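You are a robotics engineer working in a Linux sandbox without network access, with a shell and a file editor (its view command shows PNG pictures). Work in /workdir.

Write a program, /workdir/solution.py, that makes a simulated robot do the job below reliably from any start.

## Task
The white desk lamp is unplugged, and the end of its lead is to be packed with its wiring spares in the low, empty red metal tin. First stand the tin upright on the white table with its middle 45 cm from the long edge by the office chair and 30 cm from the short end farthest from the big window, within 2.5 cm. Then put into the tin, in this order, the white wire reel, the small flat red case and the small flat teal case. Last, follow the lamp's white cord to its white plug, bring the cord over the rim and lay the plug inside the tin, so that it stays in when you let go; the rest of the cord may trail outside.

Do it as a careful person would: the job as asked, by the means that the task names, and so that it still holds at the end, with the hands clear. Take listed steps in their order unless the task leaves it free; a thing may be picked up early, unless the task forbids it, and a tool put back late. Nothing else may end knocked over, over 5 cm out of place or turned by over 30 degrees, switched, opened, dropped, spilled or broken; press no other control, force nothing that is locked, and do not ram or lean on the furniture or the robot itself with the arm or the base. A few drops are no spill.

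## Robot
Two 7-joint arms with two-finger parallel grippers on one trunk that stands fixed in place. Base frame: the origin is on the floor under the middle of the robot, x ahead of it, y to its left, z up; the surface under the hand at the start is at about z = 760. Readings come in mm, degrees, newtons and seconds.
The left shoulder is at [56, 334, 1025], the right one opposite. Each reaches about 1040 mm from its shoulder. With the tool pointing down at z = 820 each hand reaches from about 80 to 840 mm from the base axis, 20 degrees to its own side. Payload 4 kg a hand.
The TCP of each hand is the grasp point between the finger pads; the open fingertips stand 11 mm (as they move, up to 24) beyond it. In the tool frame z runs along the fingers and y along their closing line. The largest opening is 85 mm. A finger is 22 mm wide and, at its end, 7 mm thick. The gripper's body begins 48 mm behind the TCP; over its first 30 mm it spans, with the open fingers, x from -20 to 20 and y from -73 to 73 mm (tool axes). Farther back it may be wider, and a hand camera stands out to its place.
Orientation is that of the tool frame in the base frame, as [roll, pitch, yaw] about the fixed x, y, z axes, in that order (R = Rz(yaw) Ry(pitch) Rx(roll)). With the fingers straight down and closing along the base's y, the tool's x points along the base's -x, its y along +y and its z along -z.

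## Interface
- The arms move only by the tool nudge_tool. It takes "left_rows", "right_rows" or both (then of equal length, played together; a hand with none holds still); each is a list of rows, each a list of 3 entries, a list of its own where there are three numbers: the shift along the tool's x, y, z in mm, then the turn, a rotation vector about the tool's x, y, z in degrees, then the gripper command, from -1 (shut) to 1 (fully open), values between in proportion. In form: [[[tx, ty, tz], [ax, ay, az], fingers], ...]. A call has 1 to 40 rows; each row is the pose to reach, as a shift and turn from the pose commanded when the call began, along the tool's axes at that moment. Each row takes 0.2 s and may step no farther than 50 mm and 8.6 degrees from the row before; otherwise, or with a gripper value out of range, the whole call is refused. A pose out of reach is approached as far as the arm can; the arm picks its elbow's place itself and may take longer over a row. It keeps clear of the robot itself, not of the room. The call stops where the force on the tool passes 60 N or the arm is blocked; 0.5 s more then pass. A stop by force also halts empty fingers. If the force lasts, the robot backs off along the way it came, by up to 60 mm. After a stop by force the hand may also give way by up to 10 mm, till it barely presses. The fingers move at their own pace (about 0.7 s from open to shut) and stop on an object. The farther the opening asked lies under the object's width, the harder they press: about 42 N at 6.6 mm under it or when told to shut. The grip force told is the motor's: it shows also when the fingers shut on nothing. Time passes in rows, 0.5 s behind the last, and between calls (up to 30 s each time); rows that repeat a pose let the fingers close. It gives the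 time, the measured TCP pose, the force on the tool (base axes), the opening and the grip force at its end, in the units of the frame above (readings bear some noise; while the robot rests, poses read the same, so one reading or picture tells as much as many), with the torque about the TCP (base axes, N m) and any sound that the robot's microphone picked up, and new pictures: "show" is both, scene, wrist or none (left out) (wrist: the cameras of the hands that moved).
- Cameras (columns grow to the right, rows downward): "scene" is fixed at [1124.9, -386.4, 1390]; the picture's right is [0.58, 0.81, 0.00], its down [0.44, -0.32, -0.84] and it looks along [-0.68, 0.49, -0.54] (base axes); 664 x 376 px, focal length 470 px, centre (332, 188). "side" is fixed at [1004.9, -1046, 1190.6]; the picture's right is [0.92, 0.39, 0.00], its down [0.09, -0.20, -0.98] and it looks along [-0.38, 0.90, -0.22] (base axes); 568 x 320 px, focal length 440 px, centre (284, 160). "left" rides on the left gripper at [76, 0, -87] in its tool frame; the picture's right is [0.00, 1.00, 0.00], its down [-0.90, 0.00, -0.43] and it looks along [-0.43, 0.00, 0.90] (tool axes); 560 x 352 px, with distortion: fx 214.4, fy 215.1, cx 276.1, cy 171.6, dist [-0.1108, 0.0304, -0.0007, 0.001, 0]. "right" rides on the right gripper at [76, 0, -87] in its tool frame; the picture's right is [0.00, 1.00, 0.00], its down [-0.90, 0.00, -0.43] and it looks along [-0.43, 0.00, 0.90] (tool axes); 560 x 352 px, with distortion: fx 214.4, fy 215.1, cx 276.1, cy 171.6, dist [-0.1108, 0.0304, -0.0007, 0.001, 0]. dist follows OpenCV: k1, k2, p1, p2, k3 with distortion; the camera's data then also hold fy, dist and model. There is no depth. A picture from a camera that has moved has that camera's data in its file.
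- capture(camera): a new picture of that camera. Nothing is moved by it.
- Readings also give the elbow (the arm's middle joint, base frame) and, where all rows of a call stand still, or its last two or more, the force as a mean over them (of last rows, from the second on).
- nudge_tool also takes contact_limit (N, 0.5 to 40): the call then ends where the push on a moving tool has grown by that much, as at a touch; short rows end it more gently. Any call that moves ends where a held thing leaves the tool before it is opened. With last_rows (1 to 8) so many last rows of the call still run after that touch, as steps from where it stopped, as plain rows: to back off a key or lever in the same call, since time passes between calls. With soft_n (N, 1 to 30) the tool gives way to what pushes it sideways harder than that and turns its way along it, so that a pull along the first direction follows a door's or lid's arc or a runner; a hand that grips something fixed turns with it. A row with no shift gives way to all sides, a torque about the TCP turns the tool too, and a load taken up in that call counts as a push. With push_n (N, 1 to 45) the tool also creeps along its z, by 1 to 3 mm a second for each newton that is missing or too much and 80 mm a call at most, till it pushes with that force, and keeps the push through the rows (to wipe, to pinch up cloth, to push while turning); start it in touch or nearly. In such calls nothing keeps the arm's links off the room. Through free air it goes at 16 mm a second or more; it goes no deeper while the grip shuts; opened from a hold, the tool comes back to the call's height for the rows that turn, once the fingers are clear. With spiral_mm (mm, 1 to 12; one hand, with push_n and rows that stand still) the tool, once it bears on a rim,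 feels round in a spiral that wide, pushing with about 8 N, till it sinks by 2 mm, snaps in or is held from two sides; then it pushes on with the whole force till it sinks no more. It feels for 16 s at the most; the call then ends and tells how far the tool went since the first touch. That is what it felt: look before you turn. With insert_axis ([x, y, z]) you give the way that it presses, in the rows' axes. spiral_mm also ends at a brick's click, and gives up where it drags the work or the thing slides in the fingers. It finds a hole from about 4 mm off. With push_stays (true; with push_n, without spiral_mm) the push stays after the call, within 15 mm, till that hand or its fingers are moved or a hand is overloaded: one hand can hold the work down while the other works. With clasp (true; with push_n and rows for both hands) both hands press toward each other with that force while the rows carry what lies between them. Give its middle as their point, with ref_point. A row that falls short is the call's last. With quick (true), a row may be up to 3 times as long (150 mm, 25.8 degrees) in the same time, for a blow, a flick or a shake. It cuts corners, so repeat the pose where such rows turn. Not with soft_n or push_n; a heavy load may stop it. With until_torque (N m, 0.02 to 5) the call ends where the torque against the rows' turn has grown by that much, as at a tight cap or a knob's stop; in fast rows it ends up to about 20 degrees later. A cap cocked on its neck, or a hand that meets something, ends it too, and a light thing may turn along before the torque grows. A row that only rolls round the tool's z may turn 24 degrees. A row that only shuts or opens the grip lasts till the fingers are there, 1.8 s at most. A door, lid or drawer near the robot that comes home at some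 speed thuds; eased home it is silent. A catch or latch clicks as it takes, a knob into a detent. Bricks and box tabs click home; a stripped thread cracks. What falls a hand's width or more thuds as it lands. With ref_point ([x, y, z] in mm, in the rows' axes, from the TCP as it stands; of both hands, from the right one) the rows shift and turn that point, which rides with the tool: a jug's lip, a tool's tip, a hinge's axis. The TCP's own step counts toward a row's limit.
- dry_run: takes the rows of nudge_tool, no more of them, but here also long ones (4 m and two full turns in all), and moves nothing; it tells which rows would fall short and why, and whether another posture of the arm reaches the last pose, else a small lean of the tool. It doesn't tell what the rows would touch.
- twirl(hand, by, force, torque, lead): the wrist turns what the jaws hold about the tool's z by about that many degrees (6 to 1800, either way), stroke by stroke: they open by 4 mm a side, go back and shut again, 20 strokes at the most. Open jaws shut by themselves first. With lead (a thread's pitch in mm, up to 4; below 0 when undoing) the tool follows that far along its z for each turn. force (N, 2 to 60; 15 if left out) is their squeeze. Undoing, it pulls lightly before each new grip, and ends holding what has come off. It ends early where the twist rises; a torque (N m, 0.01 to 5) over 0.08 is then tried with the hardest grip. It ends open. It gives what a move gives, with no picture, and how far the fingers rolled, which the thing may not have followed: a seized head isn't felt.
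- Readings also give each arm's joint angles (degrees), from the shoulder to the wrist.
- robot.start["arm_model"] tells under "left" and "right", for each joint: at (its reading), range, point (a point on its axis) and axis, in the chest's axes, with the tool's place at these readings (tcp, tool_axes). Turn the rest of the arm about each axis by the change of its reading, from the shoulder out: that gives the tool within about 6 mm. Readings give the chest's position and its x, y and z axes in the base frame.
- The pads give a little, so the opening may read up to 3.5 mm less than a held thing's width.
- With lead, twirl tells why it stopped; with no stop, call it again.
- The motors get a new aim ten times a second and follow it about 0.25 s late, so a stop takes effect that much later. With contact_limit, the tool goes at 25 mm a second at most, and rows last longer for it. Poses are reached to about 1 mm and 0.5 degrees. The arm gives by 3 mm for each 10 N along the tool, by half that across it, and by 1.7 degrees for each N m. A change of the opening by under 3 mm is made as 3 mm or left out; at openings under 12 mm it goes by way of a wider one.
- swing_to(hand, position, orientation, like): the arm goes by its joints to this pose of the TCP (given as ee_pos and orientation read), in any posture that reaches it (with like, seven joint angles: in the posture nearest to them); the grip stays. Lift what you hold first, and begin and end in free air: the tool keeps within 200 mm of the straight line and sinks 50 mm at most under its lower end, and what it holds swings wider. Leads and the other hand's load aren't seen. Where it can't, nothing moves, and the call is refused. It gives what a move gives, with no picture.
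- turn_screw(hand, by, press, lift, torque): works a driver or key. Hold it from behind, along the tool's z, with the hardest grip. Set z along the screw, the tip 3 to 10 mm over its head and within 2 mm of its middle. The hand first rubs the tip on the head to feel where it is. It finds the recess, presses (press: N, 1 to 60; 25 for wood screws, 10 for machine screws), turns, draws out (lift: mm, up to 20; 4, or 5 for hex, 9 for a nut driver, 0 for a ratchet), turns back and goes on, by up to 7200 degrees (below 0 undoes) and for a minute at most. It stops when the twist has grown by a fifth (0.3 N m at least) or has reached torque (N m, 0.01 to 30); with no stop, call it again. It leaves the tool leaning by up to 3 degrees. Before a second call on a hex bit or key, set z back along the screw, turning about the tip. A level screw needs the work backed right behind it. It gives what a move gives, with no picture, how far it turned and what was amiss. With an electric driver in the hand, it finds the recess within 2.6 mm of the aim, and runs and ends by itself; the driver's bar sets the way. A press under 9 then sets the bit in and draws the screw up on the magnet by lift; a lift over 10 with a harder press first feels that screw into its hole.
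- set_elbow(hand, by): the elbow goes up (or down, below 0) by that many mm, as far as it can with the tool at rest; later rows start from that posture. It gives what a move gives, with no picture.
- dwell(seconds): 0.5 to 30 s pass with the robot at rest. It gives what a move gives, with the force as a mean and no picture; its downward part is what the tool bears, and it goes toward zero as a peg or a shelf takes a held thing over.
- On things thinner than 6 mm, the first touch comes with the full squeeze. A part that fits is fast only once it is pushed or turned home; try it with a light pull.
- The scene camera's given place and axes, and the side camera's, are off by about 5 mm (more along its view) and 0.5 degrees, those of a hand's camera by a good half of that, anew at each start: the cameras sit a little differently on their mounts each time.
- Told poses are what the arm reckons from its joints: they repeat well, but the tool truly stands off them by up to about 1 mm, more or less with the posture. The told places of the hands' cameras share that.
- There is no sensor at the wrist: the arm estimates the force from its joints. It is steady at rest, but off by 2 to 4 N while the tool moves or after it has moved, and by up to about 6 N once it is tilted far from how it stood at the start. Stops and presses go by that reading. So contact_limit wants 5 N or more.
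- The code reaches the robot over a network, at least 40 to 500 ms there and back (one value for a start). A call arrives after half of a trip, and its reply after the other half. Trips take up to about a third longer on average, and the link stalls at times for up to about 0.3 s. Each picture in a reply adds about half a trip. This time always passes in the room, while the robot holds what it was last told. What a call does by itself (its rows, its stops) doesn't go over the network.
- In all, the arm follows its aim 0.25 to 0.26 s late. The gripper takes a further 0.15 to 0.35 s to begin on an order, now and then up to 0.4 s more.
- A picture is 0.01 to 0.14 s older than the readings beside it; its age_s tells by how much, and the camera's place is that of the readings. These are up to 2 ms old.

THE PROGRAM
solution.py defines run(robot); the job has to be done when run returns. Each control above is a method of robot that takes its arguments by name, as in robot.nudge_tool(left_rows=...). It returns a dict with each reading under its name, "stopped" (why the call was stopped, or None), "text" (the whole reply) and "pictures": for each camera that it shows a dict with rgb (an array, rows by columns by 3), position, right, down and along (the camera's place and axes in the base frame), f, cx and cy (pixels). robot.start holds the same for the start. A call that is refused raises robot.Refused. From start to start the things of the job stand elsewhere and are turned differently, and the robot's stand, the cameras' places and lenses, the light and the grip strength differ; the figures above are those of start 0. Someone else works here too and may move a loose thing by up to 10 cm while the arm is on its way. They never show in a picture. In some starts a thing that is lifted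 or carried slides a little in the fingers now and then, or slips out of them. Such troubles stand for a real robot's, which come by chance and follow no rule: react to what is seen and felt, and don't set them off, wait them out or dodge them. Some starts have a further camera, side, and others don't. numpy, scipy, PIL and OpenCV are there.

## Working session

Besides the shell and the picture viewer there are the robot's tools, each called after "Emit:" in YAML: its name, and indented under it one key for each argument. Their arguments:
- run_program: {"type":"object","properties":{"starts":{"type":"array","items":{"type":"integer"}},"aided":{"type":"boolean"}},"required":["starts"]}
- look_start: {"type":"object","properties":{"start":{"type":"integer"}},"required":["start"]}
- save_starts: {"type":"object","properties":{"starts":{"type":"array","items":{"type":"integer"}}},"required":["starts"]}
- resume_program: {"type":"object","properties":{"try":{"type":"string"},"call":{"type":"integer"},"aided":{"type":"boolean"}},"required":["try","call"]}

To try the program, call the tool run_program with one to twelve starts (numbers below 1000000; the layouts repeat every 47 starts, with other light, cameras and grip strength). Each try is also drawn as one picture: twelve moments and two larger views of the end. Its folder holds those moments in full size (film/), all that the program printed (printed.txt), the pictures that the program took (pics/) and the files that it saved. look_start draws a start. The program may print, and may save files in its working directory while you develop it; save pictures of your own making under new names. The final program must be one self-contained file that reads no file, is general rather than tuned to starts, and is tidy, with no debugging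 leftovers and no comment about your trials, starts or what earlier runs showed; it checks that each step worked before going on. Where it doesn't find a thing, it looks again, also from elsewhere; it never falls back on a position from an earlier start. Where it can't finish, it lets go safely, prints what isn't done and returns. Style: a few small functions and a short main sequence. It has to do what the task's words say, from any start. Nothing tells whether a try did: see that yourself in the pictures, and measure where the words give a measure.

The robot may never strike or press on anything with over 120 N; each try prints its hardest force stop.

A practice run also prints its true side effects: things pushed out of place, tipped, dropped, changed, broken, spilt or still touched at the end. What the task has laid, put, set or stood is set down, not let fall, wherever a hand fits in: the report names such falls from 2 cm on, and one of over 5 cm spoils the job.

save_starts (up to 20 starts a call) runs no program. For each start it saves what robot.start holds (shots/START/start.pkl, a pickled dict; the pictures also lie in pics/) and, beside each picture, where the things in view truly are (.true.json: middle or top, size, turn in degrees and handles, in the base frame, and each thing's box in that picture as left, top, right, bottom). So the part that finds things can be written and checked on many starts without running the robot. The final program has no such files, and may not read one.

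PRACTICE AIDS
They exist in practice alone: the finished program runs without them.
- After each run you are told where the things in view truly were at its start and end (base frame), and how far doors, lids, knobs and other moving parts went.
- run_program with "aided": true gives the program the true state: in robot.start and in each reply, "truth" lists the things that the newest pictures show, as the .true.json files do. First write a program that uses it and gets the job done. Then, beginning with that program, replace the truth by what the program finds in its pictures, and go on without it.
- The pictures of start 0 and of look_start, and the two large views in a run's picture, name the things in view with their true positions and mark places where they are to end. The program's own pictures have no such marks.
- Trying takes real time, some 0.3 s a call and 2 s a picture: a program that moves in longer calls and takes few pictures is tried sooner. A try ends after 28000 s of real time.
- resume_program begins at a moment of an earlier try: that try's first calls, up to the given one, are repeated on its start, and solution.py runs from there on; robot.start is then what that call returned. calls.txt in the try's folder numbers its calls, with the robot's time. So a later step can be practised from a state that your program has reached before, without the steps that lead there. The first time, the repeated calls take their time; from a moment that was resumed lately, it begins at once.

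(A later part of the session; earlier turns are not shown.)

View /workdir/tmp/a.png

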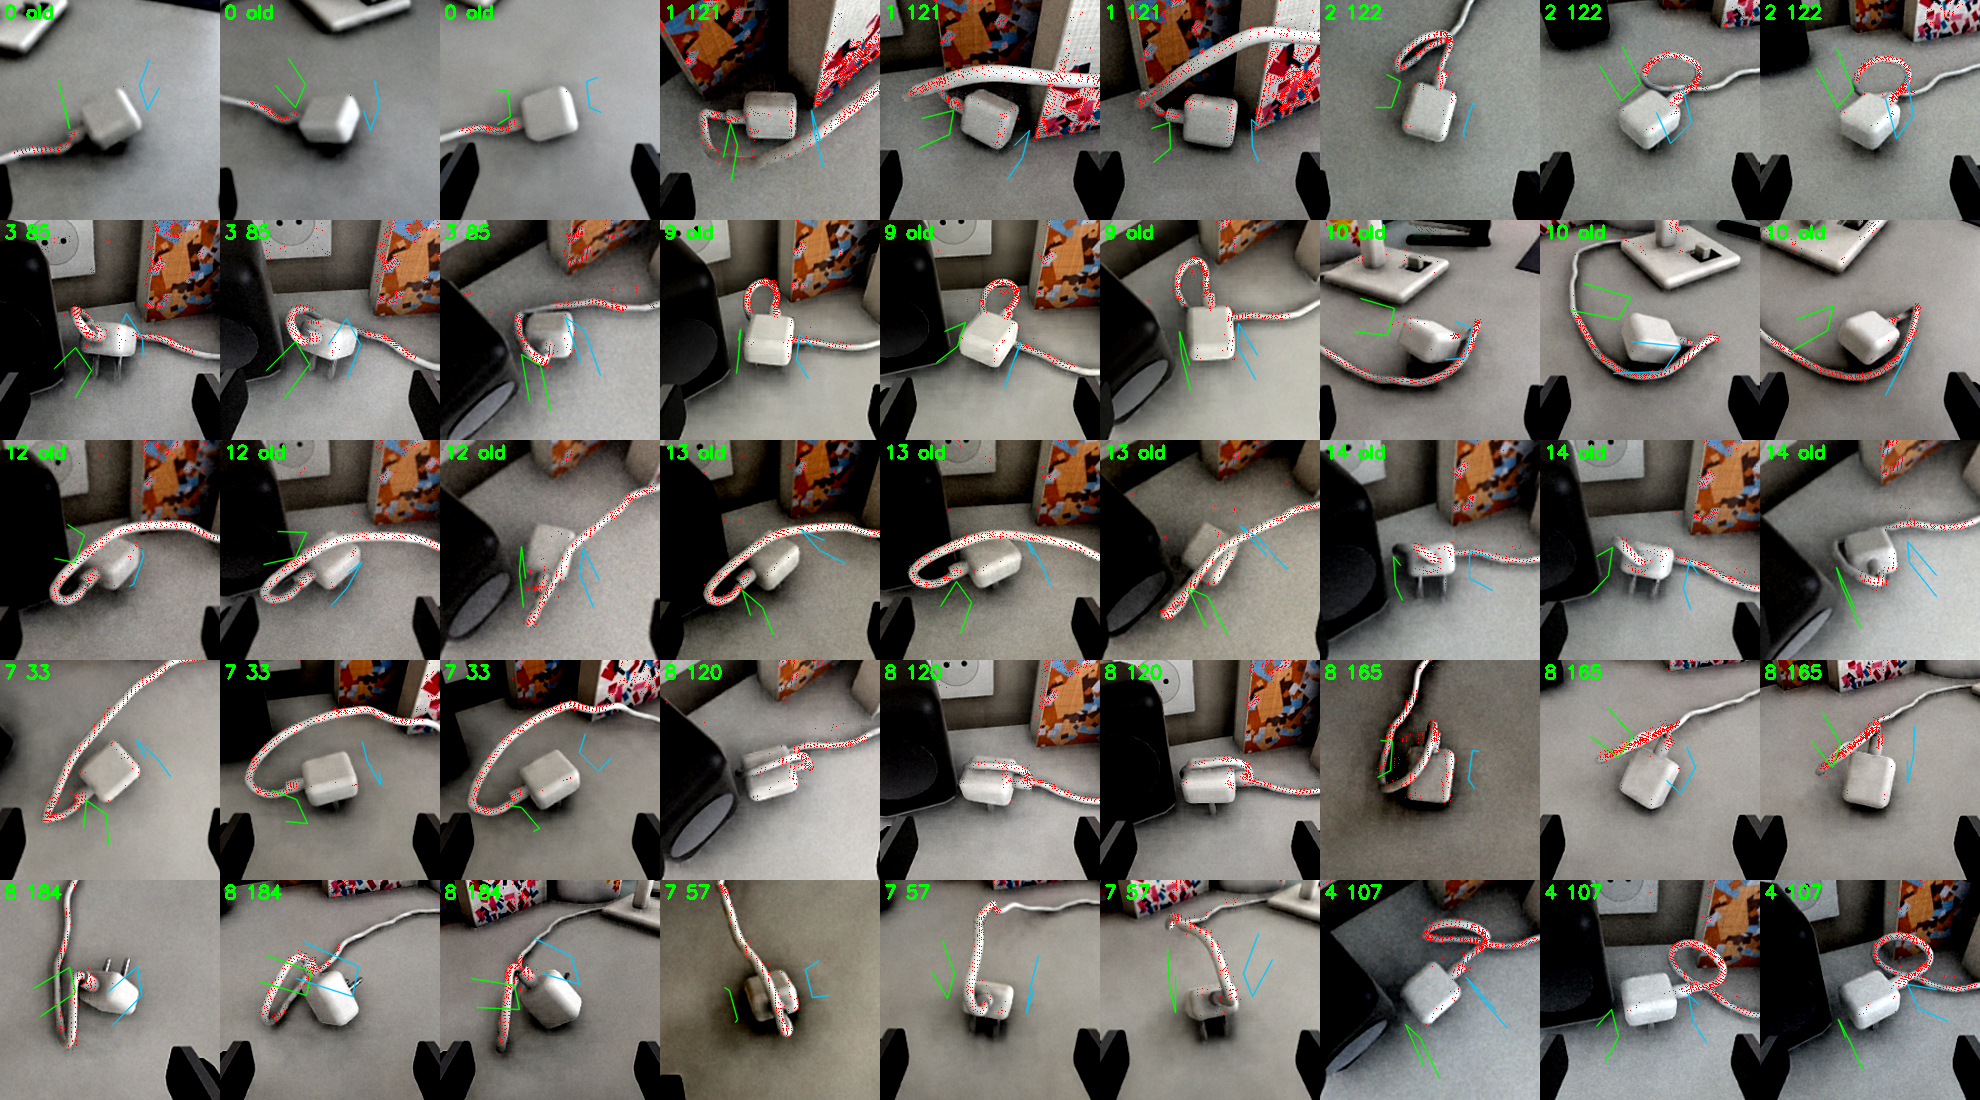

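```bash
cd /workdir; ls; wc -l src/*.py; cat src/a_head.py src/b_view.py
```

```text
dev
pics
runs
shots
solution.py
src
start0
tmp
   94 src/a_head.py
   99 src/b_view.py
   90 src/c_things.py
  153 src/c_zplug.py
  145 src/d_arm.py
   53 src/e_room.py
  142 src/f_bench.py
  117 src/g_handle.py
  131 src/h_plug.py
  224 src/i_job.py
 1248 total
"""Stand the red tin at its place, pack the reel and the two cases into it and lay the lamp's plug in."""
from collections import Counter, namedtuple
from copy import copy
from itertools import product

import cv2
import numpy as np
from scipy import ndimage
from scipy.spatial.transform import Rotation

TABLE = 760.0
UP = np.array([0.0, 0.0, 1.0])
SHOULDER = {"left": np.array([58.0, 334.0, 1025.0]), "right": np.array([58.0, -334.0, 1025.0])}
CAMERA = np.array([76.0, 0.0, -87.0])
Pose = namedtuple("Pose", "p R")


class Trouble(Exception):
    """A step went wrong; looking again and trying anew may mend it."""


# ---------------------------------------------------------------- geometry

def unit(v):
    return v / (np.linalg.norm(v, axis=-1, keepdims=True) + 1e-9)


def turn(axes, *angles):
    """The rotation by the angles about the axes; arrays of angles give arrays of rotations."""
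    angles = np.stack(np.broadcast_arrays(*angles), -1)
    return Rotation.from_euler(axes, angles.reshape(-1, len(axes)), degrees=True).as_matrix().reshape(*angles.shape[:-1], 3, 3)


def wrap(angle):
    return (angle + 180) % 360 - 180


def heading_of(v):
    return np.degrees(np.arctan2(v[..., 1], v[..., 0]))


def apart(a, b):
    return float(np.hypot(a[0] - b[0], a[1] - b[1]))


def attitude(heading, tilt, lean=0.0):
    """The tool pointing down, tilted towards the heading and leant sideways, its camera ahead."""
    return turn("ZXY", heading, lean, 180 - tilt) @ turn("z", 180)


def compose(a, b):
    return Pose(a.p + (a.R @ b.p[..., None])[..., 0], a.R @ b.R)


def inverse(a):
    return Pose(-a.R.T @ a.p, a.R.T)


def shifted(pose, by):
    return Pose(pose.p + by, pose.R)


def backed(pose, by):
    """The tool's pose drawn back along its fingers."""
    return shifted(pose, -by * pose.R[..., 2])


def upright(place, yaw):
    return Pose(np.array(place, float), turn("z", yaw))


def batch(poses):
    """Many poses as one, with arrays for its parts."""
    return Pose(*map(np.array, zip(*poses)))


def angle_between(a, b):
    return np.degrees(Rotation.from_matrix(a.R.T @ b.R).magnitude())


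def between(a, b, step, angle):
    """Poses on the straight way from a to b, the last one being b."""
    spin = Rotation.from_matrix(a.R.T @ b.R).as_rotvec()
    count = int(max(np.linalg.norm(b.p - a.p) / step, np.degrees(np.linalg.norm(spin)) / angle)) + 1
    shares = np.arange(1, count + 1) / count
    turns = Rotation.from_rotvec(shares[:, None] * spin).as_matrix()
    return [Pose(a.p + (b.p - a.p) * s, a.R @ R) for s, R in zip(shares, turns)]


def path(start, goals, step, angle):
    poses = [start]
    for goal in goals:
        poses += between(poses[-1], goal, step, angle)
    return poses[1:]

# ---------------------------------------------------------------- pictures

class View:
    """A hand camera's picture, as maps of brightness, red and teal in which the hand itself is blanked."""

    def __init__(self, picture, tool, opening, offset=np.zeros(3)):
        self.picture, self.tool = picture, tool
        self.eye = np.array(picture["position"]) + tool.R @ offset
        self.axes = np.array([picture["right"], picture["down"], picture["along"]])
        self.focal = np.array([picture["f"], picture.get("fy", picture["f"])])
        self.centre = np.array([picture["cx"], picture["cy"]])
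        rgb = cv2.GaussianBlur(picture["rgb"].astype(np.float32), (0, 0), 0.7) + 8
        pale = rgb[(rgb.min(2) > 0.72 * rgb.max(2)) & (rgb.min(2) > 90) & (rgb.max(2) < 250)]
        tint = np.median(pale / pale.mean(1, keepdims=True), axis=0) if len(pale) else np.float32([1, 1, 1])
        red, green, blue = np.log(rgb / tint).transpose(2, 0, 1)
        self.hidden = self.hand_pixels(opening)
        self.grey = np.minimum(np.minimum(red, green), blue)
        self.maps = {"grey": self.grey, "red": np.clip(red - np.maximum(green, blue) - np.abs(green - blue) / 2, 0, 0.7),
                     "teal": np.clip(np.minimum(green, blue) - red, 0, 0.5)}
        self.maps["pale"] = np.where(self.maps["red"] + self.maps["teal"] < 0.25, self.grey, np.float32(np.nan))
        self.hide(self.hidden)

    def hide(self, pixels):
        self.hidden = self.hidden | pixels
        self.maps = {name: np.where(self.hidden, np.float32(np.nan), image) for name, image in self.maps.items()}

    def without(self, tone, points):
        """A map in which the body spanned by the points is blanked."""
        image = self.maps[tone].copy()
        cv2.fillConvexPoly(image, self.hull(points), np.nan)
        return image

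    def hull(self, points):
        return cv2.convexHull(np.clip(self.project(points), -3000, 3000).astype(np.int32))

    def bend(self, x, y):
        k1, k2, p1, p2, k3 = self.picture["dist"]
        r = x * x + y * y
        gain = 1 + r * (k1 + r * (k2 + r * k3))
        return x * gain + 2 * p1 * x * y + p2 * (r + 2 * x * x), y * gain + 2 * p2 * x * y + p1 * (r + 2 * y * y)

    def project(self, points):
        local = (points - self.eye) @ self.axes.T
        depth = np.maximum(local[..., 2], 1.0)
        return np.stack(self.bend(local[..., 0] / depth, local[..., 1] / depth), -1) * self.focal + self.centre

    def on_plane(self, pixels, height):
        """Where the pixels' rays meet a level plane (behind the camera for rays that rise)."""
        seen = (pixels - self.centre) / self.focal
        true = seen
        for _ in range(20):
            true = true + seen - np.stack(self.bend(true[..., 0], true[..., 1]), -1)
        rays = true @ self.axes[:2] + self.axes[2]
        return self.eye + rays * (height - self.eye[2]) / rays[..., 2:]

    def hand_pixels(self, opening):
        tip, half = fingertip(opening), opening / 2
        pad = [(x, half + y, tip + z) for x in (-12.5, 12.5) for y, z in [(-1.5, 1.5), (9, 1.5), (12, -18), (12, -40), (-1.5, -40)]]
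        link = [(x, y, z) for x in (-16, 18) for y, z in [(half - 5, tip - 43), (half + 26, tip - 46), (62, -76), (8, -76)]]
        palm = [(x, y, z) for x in (-30, 28) for y in (-30, 30) for z in (-58, -76)]
        mask = np.zeros(self.picture["rgb"].shape[:2], np.uint8)
        for part, jaw in product((pad, link, palm), (-1, 1)):
            cv2.fillConvexPoly(mask, self.hull(self.tool.p + np.array(part) * [1, jaw, 1] @ self.tool.R.T), 1)
        return mask > 0

    def millimetres(self, point):
        """The size of a pixel at a point."""
        return np.linalg.norm(point - self.eye) / self.focal[0]


def sample(image, pixels):
    """The image's values at the pixels; NaN outside it."""
    flat = np.clip(pixels.reshape(-1, 2), -9, 9999).astype(np.float32)
    grid = np.pad(flat, [(0, -len(flat) % 1024), (0, 0)]).reshape(-1, 1024, 2)
    values = cv2.remap(image, grid, None, cv2.INTER_LINEAR, borderValue=np.nan)
    return values.ravel()[:len(flat)].reshape(pixels.shape[:-1])


def contrast(view, image, points, normals, gap):
    """By how much the image is higher just inside the edge points than just outside."""
    return sample(image, view.project(points - gap * normals)) - sample(image, view.project(points + gap * normals))


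def refine(score, C, R, spread, shifts, spins, rounds=9, keep=1):
    """Improve a batch of poses by random steps that shrink; gives the best ones first."""
    random = np.random.default_rng(0)
    for size in np.geomspace(spread, 0.5, rounds):
        steps = size * random.random((len(C), 24, 1)) * (np.arange(24) > 0)[:, None]
        moves = steps * random.normal(size=(len(C), 24, len(shifts))) @ shifts
        twists = 0.05 * steps * random.normal(size=(len(C), 24, len(spins))) @ spins
        C = (C[:, None] + moves).reshape(-1, 3)
        R = Rotation.from_rotvec(twists.reshape(-1, 3)).as_matrix() @ np.repeat(R, 24, axis=0)
        scores = score(C, R, size).reshape(-1, 24)
        order = np.argsort(-scores.max(1))[:max(keep, int(0.7 * len(scores)))]
        best = order * 24 + scores.argmax(1)[order]
        C, R, scores = C[best], R[best], scores.ravel()[best]
    return C, R, scores
```

```bash
cd /workdir; cat src/c_things.py
```

```text
# ---------------------------------------------------------------- finding the tin, the reel and the cases

def circle(radius, height, count, sense=1.0):
    """Edge points and their outward normals, as rows of six."""
    angles = np.linspace(0, 2 * np.pi, count, endpoint=False)
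    out = np.c_[np.cos(angles), np.sin(angles), 0 * angles]
    return np.c_[radius * out + height * UP, sense * out]


def line(start, end, normal, count):
    return np.c_[np.linspace(start, end, count), np.tile(normal, (count, 1))]


CASE_EDGES = np.concatenate(
    [line((17.5, -21, 7), (17.5, 21, 7), (1, 0, 0), 10), line((-3.2, -18, 14), (-3.2, 18, 14), (-1, 0, 0), 8)]
    + [line((-1, 23.4 * side, 7), (15, 23.4 * side, 7), (0, side, 0), 5) for side in (-1, 1)]
    + [line((-14, 20 * side, 14), (-6, 20 * side, 14), (0, -side, 0), 3) for side in (-1, 1)]
    + [line((-14, 23.6 * side, 7), (-6, 23.6 * side, 7), (0, side, 0), 3) for side in (-1, 1)])

Kind = namedtuple("Kind", "tone spot edges half rounding width sure")
KINDS = {
    "tin": Kind("red", (42, 64, 80, 1), circle(49.5, 60, 48), (50, 50, 30), 50, 6, 0.6),
    "reel": Kind("pale", (6, 11, 21, -1), np.r_[circle(7.3, 20, 20, -1), circle(23.8, 20, 24)], (24, 24, 10), 24, 48, 0.8),
    "red case": Kind("red", (12, 34, 42, 1), CASE_EDGES, (19, 25, 7), 2, 50, 0.63),
    "teal case": Kind("teal", (12, 34, 42, 1), CASE_EDGES, (19, 25, 7), 2, 50, 0.56),
    "plug": Kind("grey", None, None, (22, 22, 22), 10, 36, 1.2),
}
SPARES = ("reel", "red case", "teal case")


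def spots(view, image, spot, height, table, area, count):
    """The places on the table where a disc stands out most from the ring round it."""
    u, v = np.meshgrid(np.arange(-40, area[0] + 40, 2.0), np.arange(-40, area[1] + 40, 2.0))
    points = table.p + np.stack([u, v, 0 * u + height], -1) @ table.R.T
    plan = sample(image, view.project(points))
    behind = (view.eye + (points - view.eye) * (view.eye[2] - TABLE) / (view.eye[2] - TABLE - height) - table.p) @ table.R
    known = np.isfinite(plan) & (behind[..., :2].min(-1) > 4)
    disc, inner, outer, sense = spot
    radius = 2 * np.hypot(*np.mgrid[-(outer // 2):outer // 2 + 1, -(outer // 2):outer // 2 + 1])
    means = []
    for part in (radius <= disc, (radius >= inner) & (radius <= outer)):
        kernel = np.float32(part / part.sum())
        share = cv2.filter2D(np.float32(known), -1, kernel, borderType=cv2.BORDER_CONSTANT)
        total = cv2.filter2D(np.where(known, plan, np.float32(0)), -1, kernel, borderType=cv2.BORDER_CONSTANT)
        means.append(np.where(share > 0.4, total / np.maximum(share, 0.4), np.nan))
    response = np.nan_to_num(sense * (means[0] - means[1])) * (u > 0) * (v > 0) * (u < area[0]) * (v < area[1])
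    peaks = (response == ndimage.maximum_filter(response, 15)) & (response > 0.03)
    return points[peaks][np.argsort(-response[peaks])[:count]] - height * UP


def edge_score(view, image, edges):
    def score(C, R, size):
        points = C[:, None] + edges[:, :3] @ R.transpose(0, 2, 1)
        normals = edges[:, 3:] @ R.transpose(0, 2, 1)
        steps = contrast(view, image, points, normals, max(size, 1.3 * view.millimetres(C[0])))
        marks = np.sign(steps) * np.log1p(np.abs(steps) / 0.06) / 2
        return np.nansum(marks, 1) / np.maximum(np.isfinite(marks).sum(1), 0.6 * len(edges))
    return score


def fit(view, image, name, places, spread=6.0):
    """The pose near one of the places in which the thing's edges suit the picture best, and how well."""
    yaws = range(0, 360, 30) if "case" in name else [0]
    C = np.repeat(places, len(yaws), axis=0)
    R = np.array([turn("z", yaw) for yaw in yaws] * len(places))
    if "case" in name:
        C = C - 6 * R[:, :, 0]
    C, R, scores = refine(edge_score(view, image, KINDS[name].edges), C, R, spread, np.eye(3)[:2], UP[None], keep=3)
    return Pose(C[0], R[0] if "case" in name else np.eye(3)), scores[0]


def camera_offset(view, opening):
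    """How far the hand's camera truly sits from its told place (tool axes), judged by the outline of the fingertips."""
    tip, half = fingertip(opening) - 1, opening / 2 + 0.7
    edges = np.concatenate([line((11, half + 1, tip), (11, half + 6, tip), (0, 0, 1), 4),
                            line((8, half, tip), (-6, half, tip), (0, -1, 0), 4),
                            line((-11, half, tip - 3), (-11, half, tip - 30), (-1, 0, 0), 4),
                            line((11, half + 7, tip - 2), (11, half + 7, tip - 12), (0, 1, 0), 4)])
    edges = np.r_[edges, edges * [1, -1, 1, 1, -1, 1]]

    def score(C, R, size):
        points = C[:, None] + edges[:, :3] @ view.tool.R.T
        steps = contrast(view, -view.grey, points, edges[:, 3:] @ view.tool.R.T, max(size, 0.8))
        return np.sqrt(np.clip(np.nan_to_num(steps), 0, 0.8)).mean(1)

    C = view.tool.p + np.array(list(product(np.arange(-8, 8.1, 1.6), repeat=3)))
    C = C[np.argsort(-score(C, None, 1.2))[:12]]
    C, _, scores = refine(score, C, np.tile(np.eye(3), (12, 1, 1)), 1.2, np.eye(3), np.zeros((1, 3)))
    return (view.tool.p - C[0]) @ view.tool.R, scores[0]
```

```bash
cd /workdir; cat src/c_zplug.py src/d_arm.py
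```

```text
# ---------------------------------------------------------------- finding the plug

PLUG_HALF, PLUG_BEVEL = np.array([19.8, 17.7, 12.0]), 5.5
PLUG_BALLS = np.array([(*(corner * (PLUG_HALF - PLUG_BEVEL)), PLUG_BEVEL) for corner in np.array(list(product((-1, 1), repeat=3)))]
                      + [(0, 9.5, -29, 2), (0, -9.5, -29, 2), (30, 0, 2.5, 4), (45, 0, 2.5, 2)])
PLUG_STUBS = np.r_[[(x, y, 2.5 + z) for x in (24, 30, 35) for y, z in [(4, 0), (-4, 0), (0, 4), (0, -4)]], [(42, 0, 2.5)],
                   [(0, y, z) for y in (-11, 11) for z in (-18, -24, -30)]]


def cordless(view, place):
    """The brightness map with bright lines as thin as the cord wiped out."""
    size = 2 * int(4 / view.millimetres(place) + 0.5) + 1
    image = cv2.morphologyEx(view.grey, cv2.MORPH_OPEN, cv2.getStructuringElement(cv2.MORPH_ELLIPSE, (size, size)))
    return np.where(view.hidden, np.float32(np.nan), cv2.GaussianBlur(image, (0, 0), 0.6))


def box_outline(C, R, eye):
    """The six straight edges that bound the plug's body as seen from the eye: middles, half lengths, normals, shares."""
    sight, axes, core = unit(C - eye)[:, None], R.transpose(0, 2, 1), PLUG_HALF - PLUG_BEVEL
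    normals = unit(np.cross(axes, sight))
    normals = np.concatenate([normals, -normals], 1)
    middles = C[:, None] + (np.sign(np.round(normals @ R, 4)) * core) @ axes + PLUG_BEVEL * normals
    reach = np.tile(axes * core[:, None], (1, 2, 1))
    lengths = np.linalg.norm(np.cross(reach, sight), axis=-1)
    return middles, reach, normals, lengths / lengths.sum(1, keepdims=True)


def edge_marks(view, image, middles, reach, normals, gap, count, darker):
    """How clearly straight edges show, a brighter inside counting for more than a darker one."""
    def mark(step):
        return np.log1p(np.minimum(np.abs(step), 0.25) / 0.03) * np.where(step.T > 0, 1, darker).T

    centre = view.project(middles)
    along, across = view.project(middles + reach) - centre, view.project(middles + gap * normals) - centre
    pixels = centre[:, :, None] + along[:, :, None] * np.linspace(-0.9, 0.9, count)[:, None]
    steps = np.nan_to_num(sample(image, pixels - across[:, :, None]) - sample(image, pixels + across[:, :, None]))
    return (mark(steps).mean(2) + mark(steps.mean(2))) / 2


def pin_marks(view, C, R, gap):
    """How clearly the two pins show as thin lines, where the plug's body doesn't hide them."""
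    points = np.array(list(product([0], (-9.5, 9.5), (-18, -23, -28))))
    eye = ((view.eye - C)[:, None] @ R)
    through = points + eye * (-PLUG_HALF[2] - points[:, 2:]) / np.maximum(eye[..., 2:], 1)
    shown = np.clip((np.abs(through) - PLUG_HALF)[..., :2].max(-1) / 3, 0, 1)
    middles, across = C[:, None] + points @ R.transpose(0, 2, 1), (3 + gap) * unit(np.cross(R[:, :, 2], C - view.eye))[:, None]
    left, middle, right = (sample(view.maps["grey"], view.project(middles + side * across)) for side in (-1, 0, 1))
    ridge = np.maximum(np.minimum(left, right) - middle, 0.5 * (middle - np.maximum(left, right)))
    return (np.nan_to_num(np.log1p(np.clip(ridge, 0, 0.2) / 0.03) - 0.4) * shown).mean(1)


def sleeve_marks(view, C, R, gap):
    """How clearly the cord's sleeve shows: bright against the table, but also shaded in front of the plug."""
    sight, sleeve = unit(C - view.eye), R[:, :, 0]
    away, normals = (sleeve * sight).sum(1), unit(np.cross(sleeve, sight))[:, None] * [[1], [-1]]
    middles = (C + 28 * sleeve + 2.5 * R[:, :, 2])[:, None] + 4.4 * normals
    darker = np.where(away < -0.7, 0.7, -0.3)
    marks = edge_marks(view, view.maps["grey"], middles, 5 * sleeve[:, None], normals, gap, 3, darker)
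    return ((marks.mean(1) + marks.min(1)) / 2 - 0.4) * np.clip(2.2 * (0.75 - away), 0, 1)


def plug_score(views, place):
    """A score for poses of the plug (x towards its cord, pins along -z), by its outline, sleeve and pins."""
    bodies = [cordless(view, place) for view in views]

    def score(C, R, size):
        total = 0
        for view, body in zip(views, bodies):
            gap = 1.3 * view.millimetres(place) * max(1, size / 1.5)
            middles, reach, normals, shares = box_outline(C, R, view.eye)
            outline = (edge_marks(view, body, middles, reach, normals, gap, 5, 0.5) * shares).sum(1)
            total = total + outline + 0.22 * sleeve_marks(view, C, R, gap) + 0.4 * pin_marks(view, C, R, gap)
        return total / len(views)
    return score


def plug_foot(C, R):
    """The height of the plug's lowest point over the table."""
    return (C[:, 2:] + R[:, 2] @ PLUG_BALLS[:, :3].T - PLUG_BALLS[:, 3]).min(1) - TABLE


def resting(C, R):
    """A bonus for poses in which the plug can lie on the table, most likely on its pins."""
    foot = plug_foot(C, R)
    askew = 0.3 * np.minimum(np.abs(R[:, 2, 1]), 0.25) + 0.12 * (R[:, 2, 2] < -0.2) + np.maximum(-R[:, 2, 0] - 0.55, 0)
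    return 0.08 - 0.03 * np.maximum(-foot - 2, 0) - 0.015 * np.maximum(foot - 2, 0) - askew


def fit_plug(views, place, on_table=True):
    """The pose of the plug near the place, and how well it suits the pictures."""
    looks, random = plug_score(views, place), np.random.default_rng(0)

    def score(C, R, size):
        return looks(C, R, size) + on_table * resting(C, R)

    angles = random.uniform(-1, 1, (8000, 3)) * [180, 50, 120]
    angles[:4000 * on_table, 2] = 0
    R = Rotation.from_euler("ZYX", angles, degrees=True).as_matrix()
    C = place + 8 * random.normal(size=(8000, 3))
    C[:, 2] -= on_table * plug_foot(C, R)
    best = np.argsort(-score(C, R, 4.5))[:200]
    C, R, _ = refine(score, C[best], R[best], 4, np.eye(3), np.eye(3), 10, 12)
    C, R = np.repeat(C[:8], 8, 0), (R[:8, None] @ Rotation.create_group("D4").as_matrix()).reshape(-1, 3, 3)
    C, R, scores = refine(score, C, R, 2, np.eye(3), np.eye(3), 12, 24)
    return Pose(C[0], R[0]), scores[0]


def spot_plug(views, places, count):
    """The likeliest plugs round the given places on the table, as (pose, score), the best one first."""
    C = np.repeat(places + 28 * UP, 4, axis=0)
    R = np.tile([turn("z", yaw) for yaw in (0, 22, 45, 67)], (len(places), 1, 1))
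    found = []
    for view in views:
        middles, reach, normals, shares = box_outline(C, R, view.eye)
        marks = edge_marks(view, cordless(view, places.mean(0)), middles, reach, normals, 5.0, 3, 0.25)
        scores = (np.sqrt(marks) * shares).sum(1)
        for _ in range(count):
            place = C[scores.argmax()]
            scores = np.where(np.linalg.norm(C - place, axis=1) < 35, -1, scores)
            showing = [other for other in views if np.isfinite(sample(other.maps["grey"], other.project(place)))]
            if showing and all(apart(place, pose.p) > 20 for pose, _ in found):
                found.append(fit_plug(showing, place))
    return sorted(found, key=lambda plug: -plug[1])


def plug_distance(plug, points):
    """Signed distance of points from the plug's body."""
    q = np.abs((points - plug.p) @ plug.R) - PLUG_HALF + PLUG_BEVEL
    return np.linalg.norm(np.maximum(q, 0), axis=-1) - PLUG_BEVEL


def cord_marks(view, points, along):
    """By how much a line that runs this way through the points is brighter than both its sides."""
    def brightness(aside):
        return np.mean([sample(view.maps["grey"], view.project(points + aside + on * along)) for on in (-3, 0, 3)], 0)

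    across = unit(np.cross(along, points - view.eye))
    left, right = (np.fmin(brightness(3.2 * side * across), brightness(4.6 * side * across)) for side in (-1, 1))
    return brightness(0) - np.maximum(left, right)


def cord_points(views, plug):
    """Points round the plug, 3 mm apart, that look like its cord in all the views."""
    points = np.random.default_rng(0).uniform([-85, -85, TABLE - plug.p[2]], [85, 85, 100], (250000, 3)) + plug.p
    points = points[plug_distance(plug, points) > 5]
    for view in views:
        pixels, white = view.project(points), sample(view.grey, view.project(plug.p))
        ridges = sample(cv2.dilate(view.grey - cordless(view, plug.p), None), pixels)
        points = points[(ridges > 0.02) & (sample(view.grey, pixels) > white - 0.45)]
    ways = unit(np.array(list(product((-1.0, 0.0, 1.0), repeat=3))[:13]))
    marks = np.nan_to_num([np.min([cord_marks(view, points, way) for view in views], 0) for way in ways])
    return 3 * np.unique(np.round(points[marks.max(0) > 0.03] / 3), axis=0)

# ---------------------------------------------------------------- the hand's shape and the room it needs

def fingertip(opening):
    """How far the fingertips stand beyond the TCP."""
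    return np.sqrt(57.5 ** 2 - (opening / 2 - 5.7) ** 2) - 33.1


def hand_balls(opening):
    """Balls (x, y, z, radius in the tool frame) that fill the fingers, the gripper, its camera and the wrist."""
    tip, half = fingertip(opening), opening / 2
    finger = [(half + out, tip - back, r) for out, back, r in
              [(3.5, 3.5, 3.5), (3.5, 12, 3.5), (4, 21, 4), (5, 30, 5), (9, 39, 6), (17, 45, 7), (25, 51, 7)]]
    finger += [((half + 85) / 2, (tip - 126) / 2, 8), (60, -78, 10)]
    balls = [(side * max(11 - r, 8 * (r > 5)), jaw * y, z, r) for y, z, r in finger for jaw in (-1, 1) for side in (-1, 1)]
    balls += [(0, 0, z, r) for z, r in [(-105, 40), (-140, 44), (-180, 47), (-225, 47), (-270, 47), (-310, 52)]]
    balls += [(0, 20, -70, 21), (0, -20, -70, 21), (82, 0, -100, 28), (-48, 0, -125, 28),
              (55, 20, -180, 35), (55, -20, -180, 35)]
    return np.array(balls, float)


Block = namedtuple("Block", "pose half rounding hollow", defaults=[False])


def distance_to(block, points):
    """Signed distance of points from an upright block with rounded corners; a hollow one is only its wall."""
    x, y, z = np.moveaxis(np.abs((points - block.pose.p) @ block.pose.R) - block.half, -1, 0)
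    x, y = x + block.rounding, y + block.rounding
    side = np.hypot(np.maximum(x, 0), np.maximum(y, 0)) + np.minimum(np.maximum(x, y), 0) - block.rounding
    if block.hollow:
        side = np.abs(side + 2.5) - 2.5
    return np.hypot(np.maximum(side, 0), np.maximum(z, 0)) + np.minimum(np.maximum(side, z), 0)


def clearance(poses, balls, blocks):
    """For each pose, the least gap (up to 30 mm) between the balls and the blocks, and that to the table."""
    points = poses.p[:, None] + balls[:, :3] @ poses.R.transpose(0, 2, 1)
    gaps = np.full(len(points), 30.0)
    for block in blocks:
        near = np.minimum(distance_to(block, backed(poses, 80).p), distance_to(block, backed(poses, 260).p)) < 165
        gaps[near] = np.minimum(gaps[near], (distance_to(block, points[near]) - balls[:, 3]).min(1))
    return gaps, (points[..., 2] - balls[:, 3]).min(1) - TABLE


# ---------------------------------------------------------------- one arm

class Arm:
    def __init__(self, robot, side):
        self.robot, self.side, self.reading = robot, side, robot.start
        self.home = Pose(np.array([430.0, 260.0, 1080.0] if side == "left" else [340.0, -440.0, 1100.0]), attitude(0, 15))
        self.asked, self.load = 85.0, None
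        self.offset, self.trust = np.zeros(3), 0.5

    @property
    def pose(self):
        return Pose(np.array(self.reading[self.side + "_ee_pos"]), turn("xyz", *self.reading[self.side + "_orientation"]))

    @property
    def opening(self):
        return self.reading[self.side + "_grip_width"]

    def bearing(self, point):
        return heading_of(point - SHOULDER[self.side])

    def twist(self, poses):
        return abs(wrap(heading_of(poses.R[..., 0]) - self.bearing(poses.p)))

    def wrist(self, poses):
        """The way from the shoulder to the wrist."""
        return backed(poses, 309.5).p - SHOULDER[self.side]

    def reaches(self, poses):
        far = np.linalg.norm(self.wrist(poses), axis=-1)
        return (far > 275) & (far < 722) & (self.twist(poses) < 140)

    def straightness(self, poses):
        """From 0 to 1, how near the hand comes to lining up with the forearm, where the wrist may flip over."""
        wrist = self.wrist(poses)
        far, tool = np.linalg.norm(wrist, axis=-1), poses.R[..., 2]
        droop = np.arccos(np.clip((far ** 2 + 314 ** 2 - 421 ** 2) / (628 * far), -1, 1)) - np.arcsin(wrist[..., 2] / far)
        ahead = (tool * unit(wrist * [1, 1, 0])).sum(-1)
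        return np.clip((20 - np.degrees(np.arctan2(-tool[..., 2], ahead) - droop)) / 20, 0, 1)

    @property
    def wound(self):
        """Whether the wrist's joints stand so far round that they may run into their stops."""
        return abs(self.reading[self.side + "_joint angles"][4]) > 95

    def view(self, picture):
        """The picture as a view; with the jaws wide open it also serves to check the camera's mount."""
        if self.opening > 84:
            offset, trust = camera_offset(View(picture, self.pose, self.opening), self.opening)
            if trust > self.trust:
                self.offset, self.trust = offset, trust
        return View(picture, self.pose, self.opening, self.offset)

    def look(self):
        return self.view(self.robot.capture(camera=self.side)["pictures"][self.side])

    def play(self, poses, **options):
        start = inverse(self.pose)
        fingers = float(np.clip(self.asked / 42.5 - 1, -1, 1))
        steps = [compose(start, pose) for pose in poses]
        rows = [[s.p.tolist(), Rotation.from_matrix(s.R).as_rotvec(degrees=True).tolist(), fingers] for s in steps]
        self.reading = self.robot.nudge_tool(**{self.side + "_rows": rows}, show="none", **options)
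        if self.load and (self.opening < self.load.least or "left the tool" in (self.reading["stopped"] or "")):
            name, self.load = self.load.name, None
            raise Trouble(f"the {name} left the fingers")
        return self.reading["stopped"]

    def follow(self, goals, step, **options):
        poses = path(self.pose, goals, step, 7.0)
        for first in range(0, len(poses), 40):
            stopped = self.play(poses[first:first + 40], **options)
            if stopped:
                return stopped
        return None

    def move(self, *goals, step=36.0):
        """Go through the poses on straight lines."""
        stopped = self.follow(goals, step)
        if stopped:
            raise Trouble(f"the {self.side} arm was stopped: {stopped}")

    def feel(self, *goals, limit=7.0):
        """Go slowly and stop at a touch; gives the way that is left, a degree of turn counting as a millimetre."""
        self.follow(goals, 5.0, contact_limit=limit)
        return np.linalg.norm(goals[-1].p - self.pose.p) + max(angle_between(goals[-1], self.pose) - 3, 0)

    def grip(self, opening):
        self.asked, self.load = opening, None
        self.play([self.pose] * 2)
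        return self.opening

    def raise_elbow(self):
        """Bring the elbow back up where it has swung out sideways."""
        if abs(self.reading[self.side + "_joint angles"][2]) > 40 and self.reading[self.side + "_elbow"][2] < 1300:
            self.reading = self.robot.set_elbow(hand=self.side, by=250)

    def swing_home(self):
        """Take up the usual posture: elbow up, camera ahead."""
        turn_in = self.bearing(self.home.p) * (1 if self.side == "right" else -1)
        self.reading = self.robot.swing_to(
            hand=self.side, position=self.home.p.tolist(), like=[turn_in, 10, 0, 90, 0, 60, 0],
            orientation=Rotation.from_matrix(self.home.R).as_euler("xyz", degrees=True).tolist())
```

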